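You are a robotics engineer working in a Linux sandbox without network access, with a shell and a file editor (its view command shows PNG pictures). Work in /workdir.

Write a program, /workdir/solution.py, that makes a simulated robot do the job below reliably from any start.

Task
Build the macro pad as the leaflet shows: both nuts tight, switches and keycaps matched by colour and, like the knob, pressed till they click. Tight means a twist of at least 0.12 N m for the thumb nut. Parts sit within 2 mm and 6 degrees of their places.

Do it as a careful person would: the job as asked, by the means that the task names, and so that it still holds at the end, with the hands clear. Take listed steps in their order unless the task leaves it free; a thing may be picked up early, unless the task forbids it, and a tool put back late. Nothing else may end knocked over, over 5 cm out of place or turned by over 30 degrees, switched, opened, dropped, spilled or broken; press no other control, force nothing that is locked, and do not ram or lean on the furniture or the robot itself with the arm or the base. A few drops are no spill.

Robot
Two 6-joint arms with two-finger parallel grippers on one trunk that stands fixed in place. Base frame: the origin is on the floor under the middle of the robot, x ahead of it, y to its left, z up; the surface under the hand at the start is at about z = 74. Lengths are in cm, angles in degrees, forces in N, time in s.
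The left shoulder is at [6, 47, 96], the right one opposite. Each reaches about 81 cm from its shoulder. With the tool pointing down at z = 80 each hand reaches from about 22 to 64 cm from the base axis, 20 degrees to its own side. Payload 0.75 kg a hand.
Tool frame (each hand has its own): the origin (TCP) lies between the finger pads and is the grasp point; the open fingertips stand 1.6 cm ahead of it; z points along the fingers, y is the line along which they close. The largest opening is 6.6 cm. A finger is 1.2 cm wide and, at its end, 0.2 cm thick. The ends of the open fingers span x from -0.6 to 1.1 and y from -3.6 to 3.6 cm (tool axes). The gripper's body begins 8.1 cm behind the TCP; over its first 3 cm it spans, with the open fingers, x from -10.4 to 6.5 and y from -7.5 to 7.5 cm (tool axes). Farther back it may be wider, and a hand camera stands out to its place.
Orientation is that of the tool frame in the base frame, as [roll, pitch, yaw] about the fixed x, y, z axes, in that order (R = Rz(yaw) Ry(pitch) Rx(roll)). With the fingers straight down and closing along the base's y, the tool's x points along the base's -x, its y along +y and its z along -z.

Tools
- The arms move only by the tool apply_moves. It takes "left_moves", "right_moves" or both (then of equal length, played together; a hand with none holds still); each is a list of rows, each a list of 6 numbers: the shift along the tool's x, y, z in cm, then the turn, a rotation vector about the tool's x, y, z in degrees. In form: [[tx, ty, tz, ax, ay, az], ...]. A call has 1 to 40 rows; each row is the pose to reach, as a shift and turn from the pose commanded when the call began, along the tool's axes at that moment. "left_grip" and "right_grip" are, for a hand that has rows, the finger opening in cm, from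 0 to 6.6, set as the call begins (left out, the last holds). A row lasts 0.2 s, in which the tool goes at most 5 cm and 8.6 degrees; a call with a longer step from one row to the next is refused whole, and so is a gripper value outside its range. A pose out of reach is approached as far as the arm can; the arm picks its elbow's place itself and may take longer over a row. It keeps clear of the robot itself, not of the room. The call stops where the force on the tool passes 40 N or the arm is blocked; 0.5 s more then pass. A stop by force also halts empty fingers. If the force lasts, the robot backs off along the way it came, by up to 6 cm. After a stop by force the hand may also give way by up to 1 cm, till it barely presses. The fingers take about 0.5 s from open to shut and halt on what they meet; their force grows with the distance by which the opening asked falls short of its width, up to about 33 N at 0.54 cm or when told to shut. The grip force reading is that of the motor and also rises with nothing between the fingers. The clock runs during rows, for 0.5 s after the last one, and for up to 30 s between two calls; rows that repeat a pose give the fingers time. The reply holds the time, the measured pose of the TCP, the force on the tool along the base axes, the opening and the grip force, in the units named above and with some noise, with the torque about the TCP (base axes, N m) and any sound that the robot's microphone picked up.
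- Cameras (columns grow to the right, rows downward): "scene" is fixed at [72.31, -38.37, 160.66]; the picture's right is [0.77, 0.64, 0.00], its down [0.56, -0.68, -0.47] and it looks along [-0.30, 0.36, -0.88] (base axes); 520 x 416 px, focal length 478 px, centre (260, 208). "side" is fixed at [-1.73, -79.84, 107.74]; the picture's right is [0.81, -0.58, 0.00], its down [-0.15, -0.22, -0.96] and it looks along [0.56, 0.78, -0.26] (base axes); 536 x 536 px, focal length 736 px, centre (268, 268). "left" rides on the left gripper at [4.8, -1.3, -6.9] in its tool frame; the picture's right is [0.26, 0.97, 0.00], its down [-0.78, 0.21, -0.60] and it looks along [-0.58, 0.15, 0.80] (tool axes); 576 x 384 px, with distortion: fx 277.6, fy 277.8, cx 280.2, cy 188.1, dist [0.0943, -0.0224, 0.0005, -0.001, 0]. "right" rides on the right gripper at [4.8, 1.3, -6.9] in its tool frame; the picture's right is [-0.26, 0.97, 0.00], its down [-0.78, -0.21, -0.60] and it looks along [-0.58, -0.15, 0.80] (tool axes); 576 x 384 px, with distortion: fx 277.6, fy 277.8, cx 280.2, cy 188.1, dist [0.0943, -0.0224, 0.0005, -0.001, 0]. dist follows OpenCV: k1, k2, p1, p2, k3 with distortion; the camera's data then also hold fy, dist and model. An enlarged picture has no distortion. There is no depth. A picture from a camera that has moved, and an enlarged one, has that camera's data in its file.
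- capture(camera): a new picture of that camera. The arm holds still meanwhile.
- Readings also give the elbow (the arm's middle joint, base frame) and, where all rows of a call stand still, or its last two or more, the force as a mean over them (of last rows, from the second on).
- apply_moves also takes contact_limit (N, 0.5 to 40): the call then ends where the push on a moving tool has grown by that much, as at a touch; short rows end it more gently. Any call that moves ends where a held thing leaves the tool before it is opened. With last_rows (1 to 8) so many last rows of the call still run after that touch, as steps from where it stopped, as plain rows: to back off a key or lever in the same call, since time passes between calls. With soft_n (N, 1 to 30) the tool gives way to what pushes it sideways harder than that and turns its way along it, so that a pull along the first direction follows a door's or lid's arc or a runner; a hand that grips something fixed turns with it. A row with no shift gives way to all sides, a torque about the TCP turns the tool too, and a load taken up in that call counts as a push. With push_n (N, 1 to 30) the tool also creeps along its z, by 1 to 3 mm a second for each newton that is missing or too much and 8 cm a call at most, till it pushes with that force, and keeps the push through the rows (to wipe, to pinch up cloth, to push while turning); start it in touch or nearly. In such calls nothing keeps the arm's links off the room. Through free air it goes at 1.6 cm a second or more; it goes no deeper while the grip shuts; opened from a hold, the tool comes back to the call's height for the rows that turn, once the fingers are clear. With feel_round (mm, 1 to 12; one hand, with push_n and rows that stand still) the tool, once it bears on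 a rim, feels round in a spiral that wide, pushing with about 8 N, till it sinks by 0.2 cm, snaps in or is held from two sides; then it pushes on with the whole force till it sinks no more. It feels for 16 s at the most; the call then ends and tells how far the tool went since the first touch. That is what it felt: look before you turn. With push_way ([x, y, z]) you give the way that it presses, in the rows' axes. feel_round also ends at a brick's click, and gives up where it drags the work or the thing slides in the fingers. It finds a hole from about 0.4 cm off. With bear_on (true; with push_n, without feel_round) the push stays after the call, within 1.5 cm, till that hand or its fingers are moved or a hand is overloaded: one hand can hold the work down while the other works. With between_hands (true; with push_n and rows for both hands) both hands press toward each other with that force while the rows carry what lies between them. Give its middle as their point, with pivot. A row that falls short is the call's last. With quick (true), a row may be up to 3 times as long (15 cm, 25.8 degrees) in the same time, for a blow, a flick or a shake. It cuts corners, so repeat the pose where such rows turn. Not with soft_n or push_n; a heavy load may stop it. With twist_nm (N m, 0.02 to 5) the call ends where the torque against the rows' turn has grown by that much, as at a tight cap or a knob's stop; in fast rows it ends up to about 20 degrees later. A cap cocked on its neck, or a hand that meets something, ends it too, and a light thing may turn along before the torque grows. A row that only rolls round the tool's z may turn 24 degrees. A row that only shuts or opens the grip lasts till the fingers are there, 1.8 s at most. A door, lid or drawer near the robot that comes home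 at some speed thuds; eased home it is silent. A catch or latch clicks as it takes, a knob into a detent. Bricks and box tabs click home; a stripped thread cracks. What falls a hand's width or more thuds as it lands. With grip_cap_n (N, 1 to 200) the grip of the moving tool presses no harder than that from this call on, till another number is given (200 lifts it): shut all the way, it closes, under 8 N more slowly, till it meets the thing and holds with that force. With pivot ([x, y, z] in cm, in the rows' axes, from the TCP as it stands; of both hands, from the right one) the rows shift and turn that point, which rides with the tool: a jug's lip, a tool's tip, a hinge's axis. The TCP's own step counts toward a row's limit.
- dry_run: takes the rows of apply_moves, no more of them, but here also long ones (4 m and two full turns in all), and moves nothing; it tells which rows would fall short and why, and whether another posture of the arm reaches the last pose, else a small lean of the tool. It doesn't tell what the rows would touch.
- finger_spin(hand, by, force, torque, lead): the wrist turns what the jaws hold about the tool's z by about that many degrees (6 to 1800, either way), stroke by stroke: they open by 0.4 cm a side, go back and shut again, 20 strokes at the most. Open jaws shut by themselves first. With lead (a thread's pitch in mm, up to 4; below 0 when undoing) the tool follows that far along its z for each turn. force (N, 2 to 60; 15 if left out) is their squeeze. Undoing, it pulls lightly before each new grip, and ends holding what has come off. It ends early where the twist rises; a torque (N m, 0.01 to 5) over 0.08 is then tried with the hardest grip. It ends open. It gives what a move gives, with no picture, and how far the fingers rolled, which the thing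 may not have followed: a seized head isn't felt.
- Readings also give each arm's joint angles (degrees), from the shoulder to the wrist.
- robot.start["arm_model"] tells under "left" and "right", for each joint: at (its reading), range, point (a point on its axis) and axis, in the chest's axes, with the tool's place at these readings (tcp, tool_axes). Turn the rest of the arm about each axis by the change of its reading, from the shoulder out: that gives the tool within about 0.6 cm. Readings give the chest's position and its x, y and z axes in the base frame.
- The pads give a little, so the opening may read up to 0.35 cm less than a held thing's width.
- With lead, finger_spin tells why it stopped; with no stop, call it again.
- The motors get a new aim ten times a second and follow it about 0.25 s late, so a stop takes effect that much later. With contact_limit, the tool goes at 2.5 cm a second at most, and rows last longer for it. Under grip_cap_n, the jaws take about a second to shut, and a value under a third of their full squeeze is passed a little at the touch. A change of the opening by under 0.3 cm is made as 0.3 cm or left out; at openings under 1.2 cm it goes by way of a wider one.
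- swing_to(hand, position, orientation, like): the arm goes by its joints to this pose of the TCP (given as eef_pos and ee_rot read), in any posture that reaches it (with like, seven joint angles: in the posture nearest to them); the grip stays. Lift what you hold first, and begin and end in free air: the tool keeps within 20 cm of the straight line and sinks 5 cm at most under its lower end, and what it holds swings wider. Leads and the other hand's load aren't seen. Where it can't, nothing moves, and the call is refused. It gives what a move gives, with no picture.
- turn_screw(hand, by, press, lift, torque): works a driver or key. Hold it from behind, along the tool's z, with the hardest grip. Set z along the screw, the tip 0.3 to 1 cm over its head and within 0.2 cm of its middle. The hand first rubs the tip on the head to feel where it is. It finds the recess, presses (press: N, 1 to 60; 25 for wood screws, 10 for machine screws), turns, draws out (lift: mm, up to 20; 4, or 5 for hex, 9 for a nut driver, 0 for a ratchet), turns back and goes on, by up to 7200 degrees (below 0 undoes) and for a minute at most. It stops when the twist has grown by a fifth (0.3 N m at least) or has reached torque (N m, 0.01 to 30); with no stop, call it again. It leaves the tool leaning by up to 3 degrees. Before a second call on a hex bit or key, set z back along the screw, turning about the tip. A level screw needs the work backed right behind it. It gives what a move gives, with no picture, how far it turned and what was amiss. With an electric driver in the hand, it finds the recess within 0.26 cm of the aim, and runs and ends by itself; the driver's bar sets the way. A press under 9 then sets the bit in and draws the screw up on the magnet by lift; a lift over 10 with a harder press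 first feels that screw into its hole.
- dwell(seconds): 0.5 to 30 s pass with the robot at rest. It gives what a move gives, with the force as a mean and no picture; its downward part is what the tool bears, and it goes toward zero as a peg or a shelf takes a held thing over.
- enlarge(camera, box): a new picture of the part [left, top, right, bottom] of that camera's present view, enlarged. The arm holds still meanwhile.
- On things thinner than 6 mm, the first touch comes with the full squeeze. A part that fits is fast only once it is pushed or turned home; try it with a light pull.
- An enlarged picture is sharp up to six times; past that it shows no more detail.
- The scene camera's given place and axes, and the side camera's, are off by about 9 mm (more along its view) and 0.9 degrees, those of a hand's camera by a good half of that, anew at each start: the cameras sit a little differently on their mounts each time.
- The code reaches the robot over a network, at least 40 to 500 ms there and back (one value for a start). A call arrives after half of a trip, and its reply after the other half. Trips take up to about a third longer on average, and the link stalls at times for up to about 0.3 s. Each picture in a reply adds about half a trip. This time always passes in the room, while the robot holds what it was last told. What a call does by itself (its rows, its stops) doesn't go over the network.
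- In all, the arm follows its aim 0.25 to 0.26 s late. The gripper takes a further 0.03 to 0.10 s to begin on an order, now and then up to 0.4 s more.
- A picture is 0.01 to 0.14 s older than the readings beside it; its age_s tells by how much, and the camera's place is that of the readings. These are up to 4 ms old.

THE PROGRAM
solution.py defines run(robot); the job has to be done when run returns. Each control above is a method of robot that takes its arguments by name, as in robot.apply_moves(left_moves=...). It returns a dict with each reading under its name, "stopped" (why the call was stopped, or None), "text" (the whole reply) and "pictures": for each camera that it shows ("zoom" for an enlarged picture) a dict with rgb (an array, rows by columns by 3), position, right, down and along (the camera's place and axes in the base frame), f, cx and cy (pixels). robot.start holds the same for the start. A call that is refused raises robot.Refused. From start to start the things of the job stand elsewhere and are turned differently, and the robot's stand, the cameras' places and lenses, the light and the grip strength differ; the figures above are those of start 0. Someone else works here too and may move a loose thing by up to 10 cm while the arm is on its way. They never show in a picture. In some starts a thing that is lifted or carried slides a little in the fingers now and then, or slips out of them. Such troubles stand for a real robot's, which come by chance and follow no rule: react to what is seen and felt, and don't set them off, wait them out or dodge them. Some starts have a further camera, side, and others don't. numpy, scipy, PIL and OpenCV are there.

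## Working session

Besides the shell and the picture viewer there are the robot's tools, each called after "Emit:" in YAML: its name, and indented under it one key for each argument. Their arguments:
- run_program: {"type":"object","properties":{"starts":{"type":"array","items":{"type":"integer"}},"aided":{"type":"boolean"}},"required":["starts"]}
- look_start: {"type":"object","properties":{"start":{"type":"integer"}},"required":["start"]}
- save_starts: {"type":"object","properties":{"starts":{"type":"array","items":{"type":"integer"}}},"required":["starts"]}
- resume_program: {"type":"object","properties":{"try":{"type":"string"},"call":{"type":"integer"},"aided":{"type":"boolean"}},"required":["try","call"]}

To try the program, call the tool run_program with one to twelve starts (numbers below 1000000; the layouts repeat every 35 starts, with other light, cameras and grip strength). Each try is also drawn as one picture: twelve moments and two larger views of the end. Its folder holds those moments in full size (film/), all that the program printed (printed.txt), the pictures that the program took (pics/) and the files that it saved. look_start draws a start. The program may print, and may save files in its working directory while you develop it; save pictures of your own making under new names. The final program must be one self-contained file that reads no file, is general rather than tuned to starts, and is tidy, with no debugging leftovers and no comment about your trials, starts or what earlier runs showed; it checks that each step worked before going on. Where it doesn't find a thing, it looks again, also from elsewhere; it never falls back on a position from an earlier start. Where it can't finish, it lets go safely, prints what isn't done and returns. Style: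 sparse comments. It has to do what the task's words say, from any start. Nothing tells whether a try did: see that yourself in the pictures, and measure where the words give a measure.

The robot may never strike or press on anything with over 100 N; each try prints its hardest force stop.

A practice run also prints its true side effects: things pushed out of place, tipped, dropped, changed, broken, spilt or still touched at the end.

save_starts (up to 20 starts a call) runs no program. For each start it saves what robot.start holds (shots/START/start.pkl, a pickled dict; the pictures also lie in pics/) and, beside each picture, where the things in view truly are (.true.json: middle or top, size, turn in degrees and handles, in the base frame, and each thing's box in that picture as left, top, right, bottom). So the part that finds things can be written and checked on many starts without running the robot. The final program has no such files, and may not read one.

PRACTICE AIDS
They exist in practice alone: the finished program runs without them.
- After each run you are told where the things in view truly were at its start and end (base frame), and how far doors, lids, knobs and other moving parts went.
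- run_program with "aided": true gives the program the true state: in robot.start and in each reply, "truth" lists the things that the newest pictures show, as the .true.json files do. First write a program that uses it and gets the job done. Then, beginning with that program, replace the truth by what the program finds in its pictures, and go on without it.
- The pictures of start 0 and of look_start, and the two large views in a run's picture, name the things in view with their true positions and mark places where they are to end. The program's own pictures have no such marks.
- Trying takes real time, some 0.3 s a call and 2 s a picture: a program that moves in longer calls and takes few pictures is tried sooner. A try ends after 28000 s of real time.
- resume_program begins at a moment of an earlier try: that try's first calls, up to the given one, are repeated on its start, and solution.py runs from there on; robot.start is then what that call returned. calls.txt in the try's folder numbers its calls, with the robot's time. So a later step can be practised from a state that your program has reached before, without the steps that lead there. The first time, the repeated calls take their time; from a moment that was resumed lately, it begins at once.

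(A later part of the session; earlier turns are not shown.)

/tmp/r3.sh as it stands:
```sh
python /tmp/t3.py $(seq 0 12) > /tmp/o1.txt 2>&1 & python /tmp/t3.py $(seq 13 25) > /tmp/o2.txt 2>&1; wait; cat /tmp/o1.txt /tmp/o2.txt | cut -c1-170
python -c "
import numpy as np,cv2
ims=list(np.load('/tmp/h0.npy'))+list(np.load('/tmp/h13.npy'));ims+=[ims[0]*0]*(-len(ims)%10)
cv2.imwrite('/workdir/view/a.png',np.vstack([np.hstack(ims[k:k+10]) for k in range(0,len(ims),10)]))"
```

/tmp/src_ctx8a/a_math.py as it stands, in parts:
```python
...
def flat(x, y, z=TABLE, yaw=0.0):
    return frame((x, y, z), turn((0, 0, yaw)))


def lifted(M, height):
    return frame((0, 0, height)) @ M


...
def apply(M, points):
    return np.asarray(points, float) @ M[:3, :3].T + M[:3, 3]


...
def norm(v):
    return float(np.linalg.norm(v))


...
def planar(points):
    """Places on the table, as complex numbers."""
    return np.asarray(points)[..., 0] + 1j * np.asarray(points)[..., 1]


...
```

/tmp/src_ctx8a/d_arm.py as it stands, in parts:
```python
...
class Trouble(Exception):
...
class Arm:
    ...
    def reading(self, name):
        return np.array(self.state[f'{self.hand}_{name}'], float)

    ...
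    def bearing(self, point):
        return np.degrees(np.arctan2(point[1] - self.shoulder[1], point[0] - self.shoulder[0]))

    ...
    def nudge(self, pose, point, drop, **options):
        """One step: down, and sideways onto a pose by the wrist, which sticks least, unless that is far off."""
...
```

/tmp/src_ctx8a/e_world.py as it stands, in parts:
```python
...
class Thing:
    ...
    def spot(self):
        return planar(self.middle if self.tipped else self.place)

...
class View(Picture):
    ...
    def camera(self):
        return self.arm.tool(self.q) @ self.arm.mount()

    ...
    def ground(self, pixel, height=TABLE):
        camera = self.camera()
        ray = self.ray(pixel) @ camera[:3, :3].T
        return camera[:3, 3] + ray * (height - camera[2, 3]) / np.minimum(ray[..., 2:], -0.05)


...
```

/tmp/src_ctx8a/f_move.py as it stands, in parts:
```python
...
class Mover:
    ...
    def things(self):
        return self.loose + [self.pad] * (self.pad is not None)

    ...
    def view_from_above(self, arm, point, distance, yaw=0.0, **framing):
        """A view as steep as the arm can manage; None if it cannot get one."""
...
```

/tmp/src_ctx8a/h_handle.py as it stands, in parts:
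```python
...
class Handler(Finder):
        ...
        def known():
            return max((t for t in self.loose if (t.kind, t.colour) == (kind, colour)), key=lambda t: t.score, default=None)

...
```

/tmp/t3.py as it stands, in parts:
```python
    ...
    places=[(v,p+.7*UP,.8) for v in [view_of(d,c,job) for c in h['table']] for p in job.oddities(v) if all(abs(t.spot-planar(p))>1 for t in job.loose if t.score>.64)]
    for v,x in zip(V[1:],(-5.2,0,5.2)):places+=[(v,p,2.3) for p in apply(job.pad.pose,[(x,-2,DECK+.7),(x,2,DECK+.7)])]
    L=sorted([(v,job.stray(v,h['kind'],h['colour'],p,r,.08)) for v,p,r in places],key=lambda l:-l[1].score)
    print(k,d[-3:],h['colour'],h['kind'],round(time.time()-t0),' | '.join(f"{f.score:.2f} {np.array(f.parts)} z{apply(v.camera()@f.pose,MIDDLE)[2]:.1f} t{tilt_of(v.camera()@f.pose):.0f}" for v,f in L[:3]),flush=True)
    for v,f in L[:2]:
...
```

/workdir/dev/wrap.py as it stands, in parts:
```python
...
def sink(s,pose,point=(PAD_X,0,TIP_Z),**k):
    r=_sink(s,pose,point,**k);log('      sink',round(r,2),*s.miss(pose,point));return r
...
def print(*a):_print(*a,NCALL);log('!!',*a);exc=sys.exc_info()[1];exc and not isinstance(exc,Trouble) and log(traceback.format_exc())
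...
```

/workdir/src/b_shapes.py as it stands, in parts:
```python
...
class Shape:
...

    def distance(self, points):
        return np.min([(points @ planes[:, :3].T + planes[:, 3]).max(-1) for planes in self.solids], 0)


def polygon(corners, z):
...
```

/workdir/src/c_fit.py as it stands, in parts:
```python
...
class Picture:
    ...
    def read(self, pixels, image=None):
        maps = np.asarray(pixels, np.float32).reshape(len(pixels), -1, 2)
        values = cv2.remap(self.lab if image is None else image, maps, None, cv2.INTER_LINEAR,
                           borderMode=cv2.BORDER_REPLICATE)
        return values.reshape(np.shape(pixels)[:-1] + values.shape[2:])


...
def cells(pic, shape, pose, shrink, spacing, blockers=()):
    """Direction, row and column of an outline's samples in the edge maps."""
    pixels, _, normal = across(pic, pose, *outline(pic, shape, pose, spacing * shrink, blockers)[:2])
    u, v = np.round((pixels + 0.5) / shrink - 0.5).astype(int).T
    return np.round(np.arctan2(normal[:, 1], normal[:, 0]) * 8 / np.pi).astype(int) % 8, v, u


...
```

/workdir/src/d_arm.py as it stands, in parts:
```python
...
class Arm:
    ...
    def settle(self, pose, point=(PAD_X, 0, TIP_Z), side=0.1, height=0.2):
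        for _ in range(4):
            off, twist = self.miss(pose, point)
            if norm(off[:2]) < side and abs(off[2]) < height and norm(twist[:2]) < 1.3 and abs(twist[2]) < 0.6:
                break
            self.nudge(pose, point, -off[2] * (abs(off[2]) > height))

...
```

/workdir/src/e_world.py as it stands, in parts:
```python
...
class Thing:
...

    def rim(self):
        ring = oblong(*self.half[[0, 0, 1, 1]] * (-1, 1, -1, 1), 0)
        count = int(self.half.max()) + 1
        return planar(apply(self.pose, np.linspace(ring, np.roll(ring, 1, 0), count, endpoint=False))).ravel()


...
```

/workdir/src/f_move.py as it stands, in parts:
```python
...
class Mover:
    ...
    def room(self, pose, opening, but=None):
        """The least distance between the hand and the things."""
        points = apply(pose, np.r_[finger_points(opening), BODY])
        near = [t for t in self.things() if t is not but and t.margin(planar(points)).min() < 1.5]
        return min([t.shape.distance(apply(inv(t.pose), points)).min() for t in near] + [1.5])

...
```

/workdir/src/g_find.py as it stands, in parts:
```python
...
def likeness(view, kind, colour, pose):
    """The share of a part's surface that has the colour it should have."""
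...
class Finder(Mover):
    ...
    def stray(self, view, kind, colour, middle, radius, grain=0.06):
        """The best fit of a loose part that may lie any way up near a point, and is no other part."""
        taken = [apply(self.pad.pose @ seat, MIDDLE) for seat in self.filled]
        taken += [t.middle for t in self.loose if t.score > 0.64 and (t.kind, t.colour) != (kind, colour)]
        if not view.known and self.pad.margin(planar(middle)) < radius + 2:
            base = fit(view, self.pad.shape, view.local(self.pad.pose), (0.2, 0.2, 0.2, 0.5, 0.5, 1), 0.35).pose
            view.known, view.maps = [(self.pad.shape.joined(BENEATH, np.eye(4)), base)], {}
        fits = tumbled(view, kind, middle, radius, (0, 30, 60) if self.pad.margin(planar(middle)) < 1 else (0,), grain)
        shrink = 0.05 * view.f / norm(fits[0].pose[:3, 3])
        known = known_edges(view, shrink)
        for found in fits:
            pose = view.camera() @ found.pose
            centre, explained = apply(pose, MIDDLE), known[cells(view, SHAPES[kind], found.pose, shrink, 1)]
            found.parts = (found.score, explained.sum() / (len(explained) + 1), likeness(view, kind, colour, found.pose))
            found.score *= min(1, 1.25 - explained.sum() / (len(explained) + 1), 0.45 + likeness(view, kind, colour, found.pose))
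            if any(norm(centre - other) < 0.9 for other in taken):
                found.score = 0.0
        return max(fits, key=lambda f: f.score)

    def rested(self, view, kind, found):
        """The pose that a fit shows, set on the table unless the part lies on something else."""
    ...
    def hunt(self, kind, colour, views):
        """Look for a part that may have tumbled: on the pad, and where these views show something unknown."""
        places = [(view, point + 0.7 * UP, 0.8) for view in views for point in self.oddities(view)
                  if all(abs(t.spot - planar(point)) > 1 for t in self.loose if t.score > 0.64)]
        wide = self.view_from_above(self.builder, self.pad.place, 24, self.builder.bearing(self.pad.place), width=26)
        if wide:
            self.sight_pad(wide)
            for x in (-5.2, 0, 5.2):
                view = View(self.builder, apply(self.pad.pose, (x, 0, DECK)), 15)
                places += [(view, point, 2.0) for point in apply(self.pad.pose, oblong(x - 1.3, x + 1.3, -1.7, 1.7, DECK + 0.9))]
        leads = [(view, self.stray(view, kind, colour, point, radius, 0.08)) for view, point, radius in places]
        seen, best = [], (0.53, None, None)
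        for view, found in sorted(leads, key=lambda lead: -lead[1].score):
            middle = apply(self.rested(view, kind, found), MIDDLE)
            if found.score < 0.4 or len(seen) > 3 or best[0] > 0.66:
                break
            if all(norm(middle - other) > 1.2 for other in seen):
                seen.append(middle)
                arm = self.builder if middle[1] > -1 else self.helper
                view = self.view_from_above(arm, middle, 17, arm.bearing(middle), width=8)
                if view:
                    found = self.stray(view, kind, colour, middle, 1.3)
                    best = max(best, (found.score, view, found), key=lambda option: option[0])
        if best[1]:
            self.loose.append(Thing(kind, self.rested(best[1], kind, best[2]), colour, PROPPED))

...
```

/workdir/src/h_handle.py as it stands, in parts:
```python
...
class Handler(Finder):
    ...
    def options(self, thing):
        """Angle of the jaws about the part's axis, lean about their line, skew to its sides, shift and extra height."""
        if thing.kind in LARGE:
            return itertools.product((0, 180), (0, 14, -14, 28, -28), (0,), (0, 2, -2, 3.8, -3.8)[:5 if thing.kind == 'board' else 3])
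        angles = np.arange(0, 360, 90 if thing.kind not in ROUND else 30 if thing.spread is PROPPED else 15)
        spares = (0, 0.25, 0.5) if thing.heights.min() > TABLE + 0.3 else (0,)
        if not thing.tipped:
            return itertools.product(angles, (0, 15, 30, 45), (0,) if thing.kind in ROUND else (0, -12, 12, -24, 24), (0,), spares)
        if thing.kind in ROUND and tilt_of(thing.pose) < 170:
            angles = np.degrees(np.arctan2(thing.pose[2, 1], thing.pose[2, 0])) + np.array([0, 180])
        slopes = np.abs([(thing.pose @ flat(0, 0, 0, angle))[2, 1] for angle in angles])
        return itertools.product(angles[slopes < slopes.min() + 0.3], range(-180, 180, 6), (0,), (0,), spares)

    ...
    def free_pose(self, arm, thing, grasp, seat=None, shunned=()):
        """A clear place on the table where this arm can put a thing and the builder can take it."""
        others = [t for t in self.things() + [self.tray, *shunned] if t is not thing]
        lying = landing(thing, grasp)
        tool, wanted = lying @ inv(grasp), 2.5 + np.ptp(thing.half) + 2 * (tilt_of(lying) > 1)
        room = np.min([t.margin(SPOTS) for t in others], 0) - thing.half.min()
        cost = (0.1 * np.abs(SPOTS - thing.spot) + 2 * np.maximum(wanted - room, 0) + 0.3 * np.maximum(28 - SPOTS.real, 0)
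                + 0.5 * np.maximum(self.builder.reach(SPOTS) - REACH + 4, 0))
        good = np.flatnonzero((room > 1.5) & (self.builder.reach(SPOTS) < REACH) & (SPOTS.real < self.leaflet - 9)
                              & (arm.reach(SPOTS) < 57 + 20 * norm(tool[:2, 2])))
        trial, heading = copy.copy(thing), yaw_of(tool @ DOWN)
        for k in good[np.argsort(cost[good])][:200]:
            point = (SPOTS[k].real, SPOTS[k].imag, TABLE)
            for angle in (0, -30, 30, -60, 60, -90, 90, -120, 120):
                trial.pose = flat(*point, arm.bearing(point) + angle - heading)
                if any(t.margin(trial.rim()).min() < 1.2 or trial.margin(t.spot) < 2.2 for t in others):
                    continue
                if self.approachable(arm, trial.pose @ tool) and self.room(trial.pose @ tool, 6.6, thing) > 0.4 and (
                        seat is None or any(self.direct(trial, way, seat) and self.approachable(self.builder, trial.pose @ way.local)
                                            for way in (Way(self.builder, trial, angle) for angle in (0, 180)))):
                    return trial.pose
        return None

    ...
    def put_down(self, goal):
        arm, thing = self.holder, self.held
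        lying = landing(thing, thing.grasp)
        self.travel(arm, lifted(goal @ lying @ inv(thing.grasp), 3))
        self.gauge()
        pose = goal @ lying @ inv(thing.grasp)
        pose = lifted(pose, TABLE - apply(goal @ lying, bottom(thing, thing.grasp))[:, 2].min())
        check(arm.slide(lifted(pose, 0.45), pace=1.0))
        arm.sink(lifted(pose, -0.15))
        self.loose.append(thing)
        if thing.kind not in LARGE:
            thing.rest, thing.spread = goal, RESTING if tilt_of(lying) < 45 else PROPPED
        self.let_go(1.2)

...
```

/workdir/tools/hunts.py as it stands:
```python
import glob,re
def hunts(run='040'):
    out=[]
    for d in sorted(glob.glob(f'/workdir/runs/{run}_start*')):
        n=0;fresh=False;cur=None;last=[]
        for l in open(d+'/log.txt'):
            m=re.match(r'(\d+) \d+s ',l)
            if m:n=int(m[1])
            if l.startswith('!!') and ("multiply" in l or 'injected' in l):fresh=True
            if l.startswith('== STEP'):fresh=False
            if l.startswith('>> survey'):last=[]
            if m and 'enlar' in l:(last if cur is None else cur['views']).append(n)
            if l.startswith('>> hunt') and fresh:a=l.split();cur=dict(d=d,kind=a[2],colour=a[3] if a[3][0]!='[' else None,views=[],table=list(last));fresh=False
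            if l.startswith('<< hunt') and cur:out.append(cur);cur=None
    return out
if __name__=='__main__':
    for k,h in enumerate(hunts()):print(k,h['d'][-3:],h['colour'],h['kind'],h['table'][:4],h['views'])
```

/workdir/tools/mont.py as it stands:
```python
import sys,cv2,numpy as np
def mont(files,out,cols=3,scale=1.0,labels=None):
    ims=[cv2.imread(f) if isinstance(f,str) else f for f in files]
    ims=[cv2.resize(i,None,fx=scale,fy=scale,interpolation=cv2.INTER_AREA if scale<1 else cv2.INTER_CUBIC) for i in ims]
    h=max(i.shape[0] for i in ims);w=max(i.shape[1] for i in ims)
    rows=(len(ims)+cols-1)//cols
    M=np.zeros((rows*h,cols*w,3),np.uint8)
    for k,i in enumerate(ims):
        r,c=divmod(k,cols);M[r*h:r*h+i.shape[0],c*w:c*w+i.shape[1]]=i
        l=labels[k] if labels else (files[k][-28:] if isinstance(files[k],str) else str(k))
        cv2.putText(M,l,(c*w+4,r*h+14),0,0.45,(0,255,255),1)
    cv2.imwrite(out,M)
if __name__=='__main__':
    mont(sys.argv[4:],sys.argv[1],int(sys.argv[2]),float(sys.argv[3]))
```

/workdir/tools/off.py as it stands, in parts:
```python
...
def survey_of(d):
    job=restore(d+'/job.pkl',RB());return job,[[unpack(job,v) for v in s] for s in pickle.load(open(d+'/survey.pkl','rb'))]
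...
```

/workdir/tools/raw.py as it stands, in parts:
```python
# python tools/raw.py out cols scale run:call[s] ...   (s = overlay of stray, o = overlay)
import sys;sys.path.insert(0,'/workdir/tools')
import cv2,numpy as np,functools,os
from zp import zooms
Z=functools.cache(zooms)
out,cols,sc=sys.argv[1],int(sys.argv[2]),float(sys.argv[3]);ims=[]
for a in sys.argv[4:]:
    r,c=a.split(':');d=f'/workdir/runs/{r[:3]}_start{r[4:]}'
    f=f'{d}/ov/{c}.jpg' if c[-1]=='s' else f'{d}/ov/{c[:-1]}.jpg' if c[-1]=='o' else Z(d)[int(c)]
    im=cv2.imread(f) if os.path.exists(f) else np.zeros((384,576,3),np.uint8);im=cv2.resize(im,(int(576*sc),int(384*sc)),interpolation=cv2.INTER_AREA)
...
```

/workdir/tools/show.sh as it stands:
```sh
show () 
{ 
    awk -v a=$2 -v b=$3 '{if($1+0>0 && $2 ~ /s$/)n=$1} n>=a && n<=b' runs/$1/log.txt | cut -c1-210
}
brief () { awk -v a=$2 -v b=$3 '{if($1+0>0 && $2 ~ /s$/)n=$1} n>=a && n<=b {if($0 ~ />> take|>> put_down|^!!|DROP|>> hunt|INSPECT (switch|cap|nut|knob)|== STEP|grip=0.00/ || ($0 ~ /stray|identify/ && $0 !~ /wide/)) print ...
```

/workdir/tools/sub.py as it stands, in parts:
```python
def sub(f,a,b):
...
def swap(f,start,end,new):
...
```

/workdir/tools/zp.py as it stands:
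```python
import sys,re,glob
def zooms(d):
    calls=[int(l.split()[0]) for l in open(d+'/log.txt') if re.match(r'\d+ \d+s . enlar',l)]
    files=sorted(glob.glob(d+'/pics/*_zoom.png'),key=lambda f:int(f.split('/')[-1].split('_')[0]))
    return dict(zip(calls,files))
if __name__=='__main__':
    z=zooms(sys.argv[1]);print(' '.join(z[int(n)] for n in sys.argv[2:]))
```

View /workdir/view/a.png

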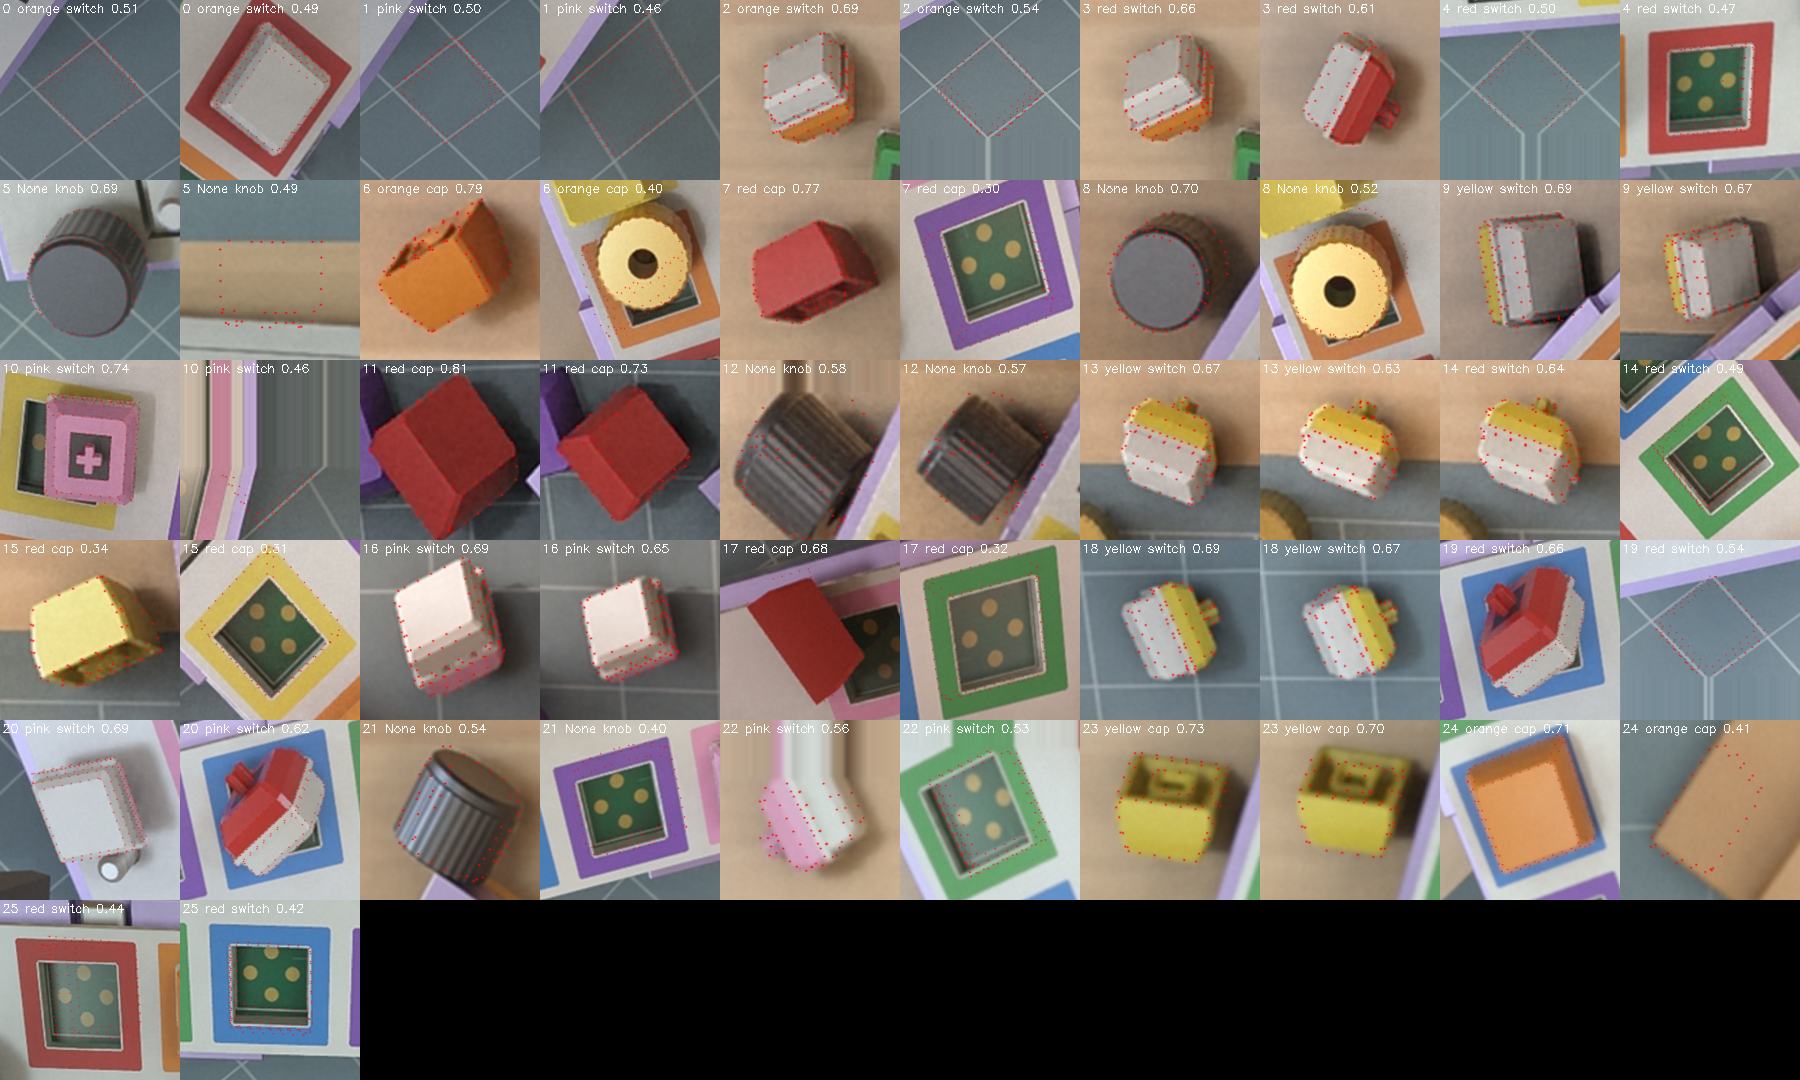

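```bash
cd /workdir && . tools/show.sh; show 040_start138 1444 1485 | grep -v "<<\|^ *fit\|^ *search\|identify" | cut -c1-150 | head -64; show 040_start131 1418 1448 | grep ">>\|!!\|sink\|stops\|grip=0.00"| cut -c1-150
```

```text
1444 3350s l enlar camera=left box=[207, 14, 350, 109] 
      stray yellow cap 0.7 [37.58 12.09 74.84] tilt 106 
>> take yellow cap way(left a270 l72 sl34 p0 o2.5 c23.9 [30. 11.]) [3561]
1445 3355s l apply 20r grip=2.53 -> [41.59, 10.91, 79.19] F[2.0, -1.4, 0.5] Tz0.03 w2.55 g0.0 
1446 3355s l enlar camera=left box=[195, 40, 378, 162] 
      stray yellow cap 0.68 [37.6  12.13 74.9 ] tilt 105 
1447 3359s l apply 11r -> [40.27, 11.14, 77.63] F[10.6, -4.5, 9.8] Tz-0.1 w2.53 g0.0 
1448 3360s l apply 2r -> [40.26, 11.11, 77.58] F[17.2, -7.8, 27.7] Tz-0.17 w2.55 g0.1 
1449 3362s l apply 2r -> [40.24, 11.11, 77.58] F[10.1, 0.4, 32.4] Tz-0.3 w2.51 g0.1 
1450 3363s l apply 2r -> [40.26, 11.19, 77.66] F[-0.9, 0.3, 3.5] Tz-0.02 w2.55 g0.1 stops so far: 1, the hardest at 48 N / stopped in row 2 (left hand
!! the yellow cap: stopped in row 2 (left hand): the force on the tool passed its limit at 48 N (the readings
>> recover [3575]
1451 3364s l apply 1r -> [40.53, 10.97, 77.95] F[5.0, -4.5, -0.4] Tz-0.01 w2.55 g0.1 stops so far: 1, the hardest at 48 N
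1452 3366s l apply 7r -> [40.6, 11.0, 81.89] F[2.3, -2.5, -3.2] Tz-0.06 w2.55 g0.1 stops so far: 1, the hardest at 48 N
1453 3370s l apply 15r grip=6.60 -> [42.86, 15.01, 93.36] F[5.1, -4.7, -0.2] Tz-0.02 w6.56 g0.2 stops so far: 1, the hardest at 48 N
1454 3370s l enlar camera=left box=[129, 0, 431, 201] 
1455 3374s l apply 12r grip=3.00 -> [45.35, 15.89, 83.34] F[-0.9, 0.7, 0.8] Tz-0.01 w3.06 g0.1 stops so far: 1, the hardest at 48 N
1456 3374s l enlar camera=left box=[153, 19, 402, 185] 
   INSPECT cap 0.4 [-0.01 -0.02  0.09 -5.   -0.35 -0.5 ] 
   INSPECT stem 0.79 [-0.01 -0.01  0.1   0.32 -0.97  0.61] 
>> locate cap yellow [3584]
>> take yellow cap way(left a270 l90 sl16 p0 o2.5 c25.4 [30. 11.]) [3584]
1457 3378s l apply 12r grip=2.53 -> [39.74, 10.46, 80.46] F[0.0, 0.2, 1.6] Tz-0.08 w2.55 g0.0 stops so far: 1, the hardest at 48 N
1458 3378s l enlar camera=left box=[198, 46, 376, 165] 
      stray yellow cap 0.56 [37.53 12.11 74.83] tilt 106 
1459 3382s l apply 11r -> [39.26, 11.06, 77.47] F[2.6, -1.1, 16.1] Tz-0.02 w2.57 g0.6 stops so far: 1, the hardest at 48 N
1460 3383s l apply 2r -> [39.26, 11.04, 77.45] F[1.5, 2.1, 24.2] Tz-0.15 w2.6 g1.6 stops so far: 1, the hardest at 48 N
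1461 3385s l apply 2r -> [39.26, 11.01, 77.43] F[0.8, 1.4, 32.7] Tz-0.11 w2.62 g1.9 stops so far: 1, the hardest at 48 N
1462 3386s l apply 2r -> [39.25, 11.01, 77.41] F[-2.1, 3.9, 38.1] Tz-0.01 w2.62 g1.3 stops so far: 1, the hardest at 48 N
1463 3387s l apply 2r -> [39.27, 11.07, 77.5] F[-0.8, 0.3, 5.8] Tz0.01 w2.57 g1.2 stops so far: 2, the hardest at 48 N / stopped in row 2 (left hand):
!! the yellow cap: stopped in row 2 (left hand): the force on the tool passed its limit at 40 N (the readings
>> recover [3599]
1464 3388s l apply 1r -> [39.36, 10.98, 77.52] F[2.5, -3.5, -0.4] Tz0.01 w2.55 g0.6 stops so far: 2, the hardest at 48 N
1465 3390s l apply 7r -> [39.48, 10.91, 81.75] F[0.5, -0.5, -2.4] Tz-0.04 w2.55 g0.0 stops so far: 2, the hardest at 48 N
1466 3394s l apply 14r grip=6.60 -> [42.77, 15.3, 93.51] F[4.9, -4.4, 0.0] Tz0.07 w6.56 g0.0 stops so far: 2, the hardest at 48 N
1467 3394s l enlar camera=left box=[127, 0, 427, 200] 
1468 3398s l apply 12r grip=3.00 -> [45.45, 15.69, 83.65] F[1.1, -0.1, 1.5] Tz-0.04 w3.06 g0.0 stops so far: 2, the hardest at 48 N
1469 3398s l enlar camera=left box=[160, 15, 406, 178] 
   INSPECT cap 0.4 [-0.01 -0.04  0.13 -4.62  0.27 -0.34] 
   INSPECT stem 0.83 [ 0.   -0.01  0.09  0.29 -0.76  0.27] 
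>> locate cap yellow [3610]
>> take yellow cap way(left a270 l108 sl2 p0 o2.5 c27.3 [30. 11.]) [3610]
1470 3402s l apply 9r grip=2.53 -> [38.26, 11.18, 80.71] F[3.8, -4.5, -2.5] Tz-0.05 w2.55 g0.0 stops so far: 2, the hardest at 48 N
1471 3402s l enlar camera=left box=[196, 41, 378, 162] 
      stray yellow cap 0.7 [37.58 12.07 74.84] tilt 106 
1472 3406s l apply 11r -> [38.37, 11.31, 77.56] F[-10.5, 10.4, 21.8] Tz0.1 w2.66 g3.7 stops so far: 2, the hardest at 48 N
1473 3407s l apply 2r -> [38.45, 10.73, 77.42] F[0.2, -1.9, 10.8] Tz0.05 w2.51 g0.0 stops so far: 2, the hardest at 48 N
1474 3408s l apply 2r -> [38.35, 10.48, 76.12] F[-3.9, -0.1, 10.8] Tz-0.01 w2.49 g0.1 stops so far: 2, the hardest at 48 N
1475 3409s l apply 2r -> [38.28, 10.69, 76.14] F[2.2, -8.1, -0.4] Tz-0.1 w2.42 g0.0 stops so far: 2, the hardest at 48 N
1476 3410s l apply 2r -> [38.22, 11.16, 76.23] F[3.3, -8.2, -0.8] Tz-0.14 w2.44 g0.1 stops so far: 2, the hardest at 48 N
1477 3412s l apply 2r -> [38.22, 11.16, 76.2] F[-2.8, -3.4, 8.3] Tz-0.03 w2.46 g0.1 stops so far: 2, the hardest at 48 N
      sink 0.09 [ 0.2   0.08 -0.09] [ 0.44 -0.09  0.28]
1478 3413s l apply 3r grip=0.00 -> [38.24, 11.29, 76.08] F[-2.3, -1.2, 8.0] Tz-0.01 w1.74 g23.8 stops so far: 2, the hardest at 48 N
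1479 3415s l apply 5r -> [38.17, 12.09, 78.33] F[0.1, -0.1, -2.3] Tz0.06 w1.74 g24.1 stops so far: 2, the hardest at 48 N
>> put_down  [3634]
1480 3422s l apply 30r -> [29.71, 10.01, 78.18] F[-2.9, 4.4, 1.2] Tz-0.02 w1.74 g24.2 stops so far: 2, the hardest at 48 N
1481 3422s l enlar camera=left box=[204, 110, 364, 217] 
1482 3425s l apply 6r -> [29.71, 9.78, 75.73] F[0.0, 2.1, 2.0] Tz-0.01 w1.74 g23.7 stops so far: 2, the hardest at 48 N
1483 3426s l apply 2r -> [29.68, 9.74, 75.43] F[0.4, -2.0, 4.1] Tz0.06 w1.74 g24.1 stops so far: 2, the hardest at 48 N
1484 3427s l apply 2r -> [29.69, 9.74, 75.43] F[-0.9, 1.2, 6.2] Tz0.03 w1.74 g23.4 stops so far: 2, the hardest at 48 N
      sink 0.27 [-0.04 -0.   -0.27] [ 0.19 -0.63  0.12]
1485 3428s l apply 1r -> [29.69, 9.74, 75.43] F[1.5, -4.4, 1.0] Tz-0.04 w1.74 g24.0 stops so far: 2, the hardest at 48 N
>> take red cap way(left a90 l-42 sl3 p0 o2.5 c12.2 [33.  7.]) [3016]
1419 2586s l apply 7r grip=2.53 -> [44.72, 6.26, 80.41] F[6.5, -6.5, -2.4] Tz-0.05 w2.54 g0.1 stops so far: 3, the hardest at 65 N
1421 2589s l apply 11r -> [44.9, 6.13, 76.51] F[-5.4, 5.5, 1.7] Tz-0.01 w2.54 g0.0 stops so far: 3, the hardest at 65 N
1422 2590s l apply 2r -> [44.9, 6.14, 76.19] F[-0.1, 0.7, 1.1] Tz-0.06 w2.54 g0.0 stops so far: 3, the hardest at 65 N
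1423 2591s l apply 2r -> [44.9, 6.11, 76.16] F[0.3, -0.6, 1.3] Tz-0.01 w2.54 g0.1 stops so far: 3, the hardest at 65 N
1424 2592s l apply 2r -> [44.88, 6.13, 76.03] F[-1.3, 2.4, 1.5] Tz-0.05 w2.54 g0.2 stops so far: 3, the hardest at 65 N
      sink -0.0 [-0.04  0.02  0.  ] [-0.01 -0.22  0.02]
1425 2593s l apply 3r grip=0.00 -> [44.88, 6.13, 76.02] F[-1.4, 1.7, 2.8] Tz0.07 w1.73 g26.2 stops so far: 3, the hardest at 65 N
1426 2595s l apply 5r -> [44.81, 6.16, 78.67] F[1.7, -2.0, -2.5] Tz0.01 w1.73 g25.7 stops so far: 3, the hardest at 65 N
>> put_down  [3024]
1427 2600s l apply 25r -> [32.47, 6.39, 78.81] F[-0.4, -0.1, 2.4] Tz-0.01 w1.73 g25.6 stops so far: 3, the hardest at 65 N
1429 2602s l apply 6r -> [32.42, 6.6, 76.19] F[-3.0, 3.8, 1.4] Tz0.01 w1.73 g26.0 stops so far: 3, the hardest at 65 N
1430 2603s l apply 2r -> [32.54, 6.5, 75.98] F[-0.7, 1.4, 1.4] Tz0.06 w1.73 g26.2 stops so far: 3, the hardest at 65 N
1431 2604s l apply 2r -> [32.57, 6.45, 75.95] F[-1.1, 2.1, 1.9] Tz0.03 w1.73 g26.1 stops so far: 3, the hardest at 65 N
1432 2605s l apply 2r -> [32.56, 6.48, 75.81] F[-1.0, 2.1, 1.5] Tz0.02 w1.73 g25.7 stops so far: 3, the hardest at 65 N
1433 2606s l apply 2r -> [32.52, 6.5, 75.69] F[-2.5, 3.7, 2.9] Tz0.05 w1.73 g25.6 stops so far: 3, the hardest at 65 N
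1434 2607s l apply 2r -> [32.53, 6.49, 75.69] F[-2.6, 4.2, 4.0] Tz0.0 w1.73 g25.9 stops so far: 3, the hardest at 65 N
1435 2608s l apply 2r -> [32.53, 6.49, 75.69] F[-2.9, 5.6, 5.3] Tz0.01 w1.73 g25.9 stops so far: 3, the hardest at 65 N
1436 2609s l apply 2r -> [32.54, 6.48, 75.69] F[-3.6, 4.5, 5.5] Tz0.03 w1.73 g25.7 stops so far: 3, the hardest at 65 N
1437 2610s l apply 2r -> [32.54, 6.48, 75.69] F[-3.4, 5.8, 6.1] Tz0.02 w1.73 g26.0 stops so far: 3, the hardest at 65 N
      sink 0.11 [-0.02  0.07 -0.11] [ 0.46 -0.11 -0.18]
1438 2611s l apply 1r -> [32.53, 6.47, 75.68] F[0.1, -2.8, 0.4] Tz-0.01 w1.73 g26.5 stops so far: 3, the hardest at 65 N
1439 2612s l apply 2r grip=3.08 -> [32.52, 6.44, 75.65] F[0.6, -2.2, 0.3] Tz0.03 w3.12 g0.0 stops so far: 3, the hardest at 65 N
1440 2614s l apply 7r -> [31.83, 5.04, 78.62] F[0.2, -0.9, -2.5] Tz0.01 w3.12 g0.0 stops so far: 3, the hardest at 65 N
>> locate cap red [3043]
>> take red cap way(left a90 l0 sl0 p1 o3.1 c0.3 None) [3043]
1441 2620s l apply 29r grip=3.13 -> [32.96, 7.09, 80.24] F[-1.2, 1.0, 1.7] Tz-0.04 w3.12 g0.0 stops so far: 3, the hardest at 65 N
1443 2624s l apply 11r -> [33.53, 6.97, 77.19] F[-0.7, 2.2, 14.2] Tz0.01 w3.07 g0.1 stops so far: 3, the hardest at 65 N
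1444 2625s l apply 2r -> [33.53, 6.97, 77.18] F[-1.6, 5.5, 21.3] Tz-0.14 w3.06 g0.0 stops so far: 3, the hardest at 65 N
1445 2626s l apply 2r -> [33.57, 6.94, 77.18] F[-4.0, 8.6, 29.3] Tz-0.08 w3.06 g0.2 stops so far: 3, the hardest at 65 N
1446 2627s l apply 2r -> [33.58, 6.93, 77.18] F[-4.5, 10.4, 35.0] Tz-0.12 w3.02 g0.1 stops so far: 3, the hardest at 65 N
1447 2628s l apply 2r -> [33.65, 6.88, 77.21] F[0.5, -1.0, 3.4] Tz-0.02 w3.1 g0.1 stops so far: 4, the hardest at 65 N / stopped in row 2 (left hand):
!! the red cap: stopped in row 2 (left hand): the force on the tool passed its limit at 41 N (the readings
>> recover [3055]
1448 2628s l apply 1r -> [33.62, 6.92, 77.22] F[-1.0, 1.1, -2.0] Tz0.07 w3.14 g0.1 stops so far: 4, the hardest at 65 N
```

```bash
cd /workdir && . tools/show.sh; brief 040_start121 1056 1160 | head -30; python tools/raw.py view/a.png 3 0.7 040_131:1442o 040_131:1428o 040_121:1132o
```

```text
1056: 1056 2382s l apply 3r grip=0.00 -> [31.17, 2.93, 81.1] F[2.4, -3.7, -1.9] Tz0.09 w0.0 g21.5 stops so far: 1, the hardest at 44 N
1056: !! the red switch: can't multiply sequence by non-int of type 'numpy.bool'
1063: INSPECT switch 0.45 [-0.05 -0.01 0.58 2.57 -1.82 0.27] 
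1067: >> take red switch way(left a270 l0 sl0 p1 o2.9 c0.1 None) [2694]
1069: identify switch 0.65 399  0.95 -0.11
1069: stray red switch 0.63 [28.02 0.86 74.63] tilt 2 
1073: 1073 2412s l apply 3r grip=0.00 -> [27.99, 0.73, 75.99] F[-0.7, 1.9, 2.5] Tz-0.01 w1.46 g26.7 stops so far: 1, the hardest at 44 N
1139: !! the red switch: stopped in row 3 (left hand): the force on the tool passed its limit at 40 N (the readings
1141: >> put_down [2888]
1152: INSPECT switch 0.52 [-0.01 -0. -0.31 -0.5 0.47 0.21] 
1152: >> take red switch way(left a0 l0 sl0 p1 o2.9 c0.0 None) [2908]
1154: identify cap 0.28 169  0.52 -0.76
1154: stray red switch 0.17 [27.65 2.25 74.82] tilt 125 
1158: >> take red switch way(left a0 l0 sl0 p1 o2.9 c1.2 None) [2918]
1160: identify switch 0.67 382  0.97 -0.1 
1160: stray red switch 0.67 [24.27 6.16 74.61] tilt 1 
```

View /workdir/view/a.png

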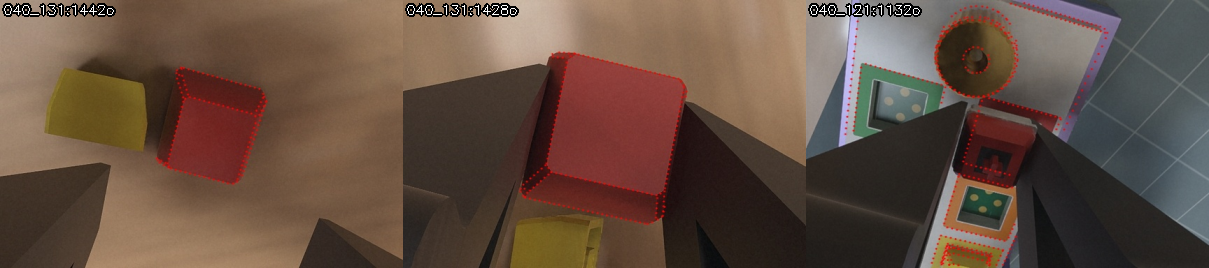

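```bash
cd /workdir && cat > /tmp/e2.py <<'E'
from sub import *
swap('g',"""        for found in fits:
            pose = view.camera() @ found.pose
            centre, explained""","""        return max(fits, key=lambda f: f.score)

    def rested""","""        for found in fits:
            pose = view.camera() @ found.pose
            points, explained = apply(pose, SHAPES[kind].points), known[cells(view, SHAPES[kind], found.pose, shrink, 1)]
            found.score *= min(1, 1.35 - explained.sum() / (len(explained) + 1), 0.25 + likeness(view, kind, colour, found.pose))
            airy = min(points[:, 2].min() - TABLE, *(t.distance(points) for t in [self.tray, *self.things()]))
            if airy > 0.9 or any(norm(apply(pose, MIDDLE) - other) < 0.9 for other in taken):
                found.score = 0.0
""")
sub('e',"""    def rim(self):""","""    def distance(self, points):
        return self.shape.distance(apply(inv(self.pose), points)).min()

    def rim(self):""")
sub('f',"min([t.shape.distance(apply(inv(t.pose), points)).min() for t in near] + [1.5])","min([t.distance(points) for t in near] + [1.5])")
swap('g',"""        wide = self.view_from_above(self.builder, self.pad.place, 24""","""        leads = [(view""","""        for x in (-5.2, 0, 5.2):
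            view = self.view_from_above(self.builder, apply(self.pad.pose, (x, 0, DECK)), 22, self.builder.bearing(self.pad.place),
                                        width=15)
            places += [(view, apply(self.pad.pose, (x, y, DECK + 0.7)), 2.6) for y in (-2, 2) if view]
""")
sub('g',"if found.score < 0.4 or len(seen) > 3 or best[0] > 0.66:","if found.score < 0.42 or len(seen) > 3 or best[0] > 0.64:")
sub('h',"spares = (0, 0.25, 0.5) if","spares = (0, 0.25, 0.5, 0.75) if")
sub('d',"""            self.nudge(pose, point, -off[2] * (abs(off[2]) > height))""","""            if off[2] < -height and self.reading('wrist_force')[2] > 11:
                break
            self.nudge(pose, point, -off[2] * (abs(off[2]) > height))""")
sub('h',"""        others = [t for t in self.things() + [self.tray, *shunned] if t is not thing]
""","""        others = [t for t in self.things() + [self.tray, *shunned] if t is not thing]
        others += [Thing('knob', flat(spot.real, spot.imag)) for spot in self.hints]
""")
sub('h',"""        arm.sink(lifted(pose, -0.15))
        self.loose.append(thing)""","""        if arm.sink(lifted(pose, -0.15)) > 0.55 and planar(goal[:3, 3]) not in self.hints:
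            self.hints.append(planar(goal[:3, 3]))
            raise Trouble(f'something lies where the {thing} was to go')
        self.loose.append(thing)""")
E
PYTHONPATH=tools python /tmp/e2.py; sed -i 's/ {np.array(f.parts)}//' /tmp/t3.py; sed -i 's/p,2.3) for/p,2.6) for/' /tmp/t3.py; OMP_NUM_THREADS=1 bash /tmp/r3.sh | cut -c1-100;  ls shots/19/pics; python tools/mont.py view/a.png 3 1.1 shots/{19,22,15}/pics/000_scene.png shots/{19,22,15}/pics/000_side.png
```

```text
0 121 orange switch 4 0.55 z77.2 t170 | 0.43 z76.0 t162 | 0.38 z77.2 t22
1 121 pink switch 4 0.43 z78.6 t179 | 0.40 z75.4 t153 | 0.40 z77.8 t154
2 125 orange switch 4 0.69 z74.9 t118 | 0.43 z76.4 t124 | 0.41 z75.7 t162
3 125 red switch 5 0.65 z74.9 t118 | 0.61 z75.0 t100 | 0.54 z75.0 t163
4 126 red switch 5 0.48 z75.9 t155 | 0.47 z75.7 t147 | 0.47 z78.0 t154
5 126 None knob 4 0.69 z77.0 t1 | 0.49 z74.5 t75 | 0.45 z75.4 t113
6 128 orange cap 4 0.79 z75.2 t105 | 0.42 z77.0 t122 | 0.20 z76.2 t160
7 128 red cap 4 0.77 z75.1 t106 | 0.17 z76.5 t26 | 0.15 z77.1 t90
8 128 None knob 3 0.70 z74.6 t5 | 0.51 z76.1 t9 | 0.42 z76.8 t93
9 131 yellow switch 10 0.69 z75.0 t126 | 0.67 z74.8 t125 | 0.61 z76.4 t151
10 131 pink switch 4 0.74 z76.9 t2 | 0.44 z77.2 t166 | 0.43 z77.9 t154
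11 131 red cap 5 0.81 z75.2 t45 | 0.73 z74.7 t46 | 0.73 z74.8 t45
12 132 None knob 4 0.58 z74.8 t50 | 0.57 z74.6 t36 | 0.51 z76.9 t91
13 134 yellow switch 10 0.67 z74.9 t119 | 0.63 z74.7 t120 | 0.49 z75.4 t171
14 134 red switch 4 0.51 z74.8 t119 | 0.42 z75.9 t160 | 0.40 z75.5 t153
15 134 red cap 5 0.19 z75.2 t106 | 0.17 z76.3 t6 | 0.15 z74.9 t36
16 135 pink switch 5 0.69 z75.3 t140 | 0.65 z75.1 t140 | 0.48 z76.0 t156
17 135 red cap 3 0.68 z77.4 t104 | 0.18 z76.8 t4 | 0.14 z76.3 t165
18 136 yellow switch 6 0.69 z75.0 t119 | 0.67 z75.0 t119 | 0.50 z76.3 t164
19 136 red switch 5 0.66 z77.0 t76 | 0.52 z74.7 t157 | 0.50 z75.7 t124
20 136 pink switch 5 0.69 z77.5 t180 | 0.62 z77.0 t85 | 0.54 z77.4 t165
21 137 None knob 3 0.54 z74.7 t115 | 0.45 z77.7 t116 | 0.43 z76.9 t117
22 138 pink switch 4 0.56 z74.9 t99 | 0.51 z74.9 t98 | 0.46 z76.7 t162
23 138 yellow cap 4 0.73 z75.0 t106 | 0.70 z74.5 t96 | 0.55 z74.8 t33
24 138 orange cap 4 0.71 z76.9 t1 | 0.41 z74.9 t85 | 0.35 z76.6 t106
25 139 red switch 5 0.46 z75.2 t132 | 0.45 z75.6 t154 | 0.45 z74.7 t144
000_left.json
000_left.png
000_left.true.json
000_right.json
000_right.png
000_right.true.json
000_scene.json
000_scene.png
000_scene.true.json
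000_side.json
000_side.png
000_side.true.json
```

View /workdir/view/a.png

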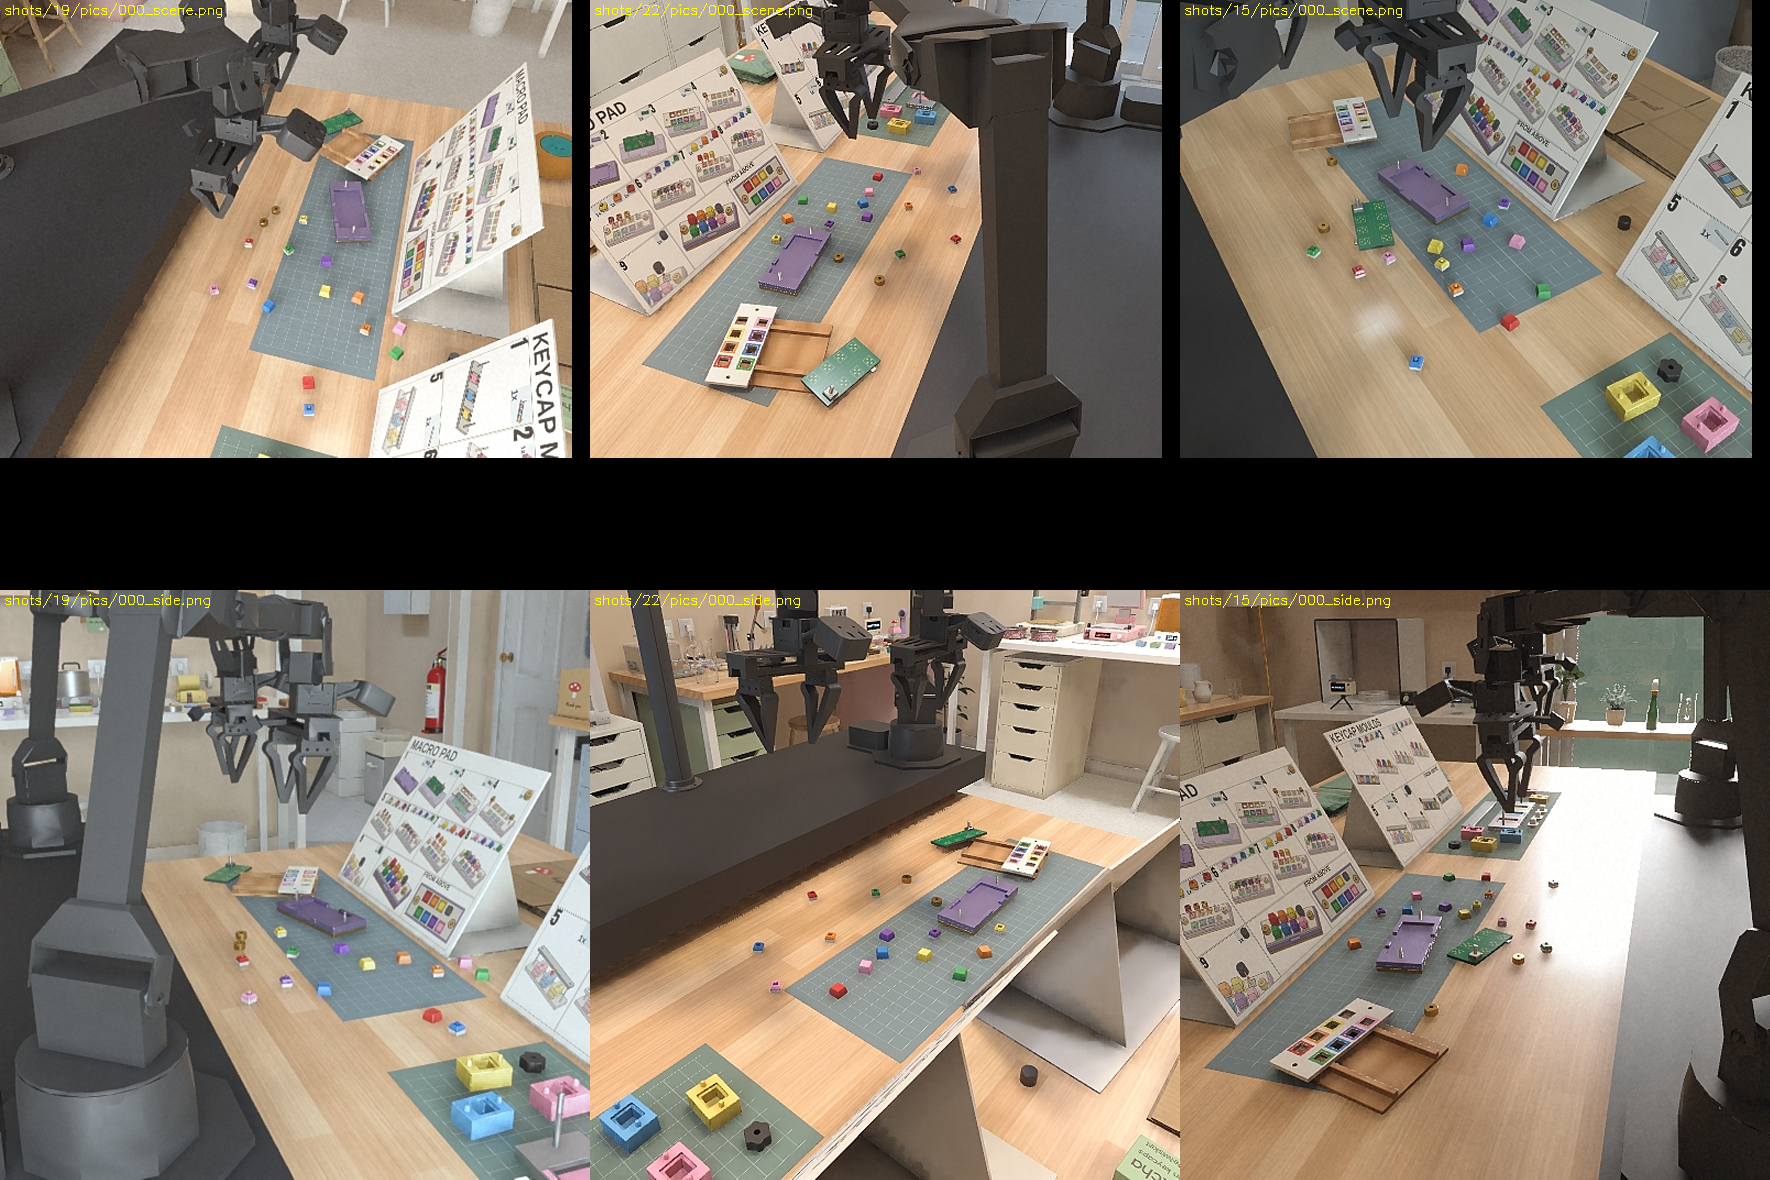

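```bash
cd /workdir
cat > /tmp/t4.py <<'E'
exec(open('/workdir/tools/off.py').read())
ims=[]
for d in ('037_start89','037_start92','038_start120','038_start116'):
    job,S=survey_of('runs/'+d);k=max((t for t in job.loose if t.kind=='knob'),key=lambda t:t.score);print(d,k.place,job.leaflet)
    V=[v for s in S for v in s];V.sort(key=lambda v:norm(v.ground(v.c)-k.place+(4,0,0)))
    for v in V[:3]:ims.append(cv2.resize(v.rgb[...,::-1],None,fx=.8,fy=.8));print('  ',v.camera()[:3,3])
cv2.imwrite('view/a.png',np.vstack([np.hstack(ims[k:k+3]) for k in range(0,12,3)]))
E
python /tmp/t4.py
```

```text
037_start89 [ 69.14 -12.58  74.  ] 58.75
   [ 42.86 -19.09 110.09]
   [ 33.44 -18.18 110.8 ]
   [ 41.66  14.17 108.8 ]
037_start92 [ 69.51 -16.24  74.  ] 58.5
   [ 42.51 -18.29 109.22]
   [ 32.98 -17.63 110.13]
   [ 43.47 -32.54 110.19]
038_start120 [ 71.88 -17.53  74.  ] 63.75
   [ 43.05 -18.51 109.78]
   [ 38.61 -25.31 110.33]
   [ 48.09 -25.75 109.67]
038_start116 [ 68.74 -17.72  74.  ] 62.75
   [ 44.04 -32.29 110.04]
   [ 31.96 -33.09 109.91]
   [ 33.38 -17.22 110.21]
```

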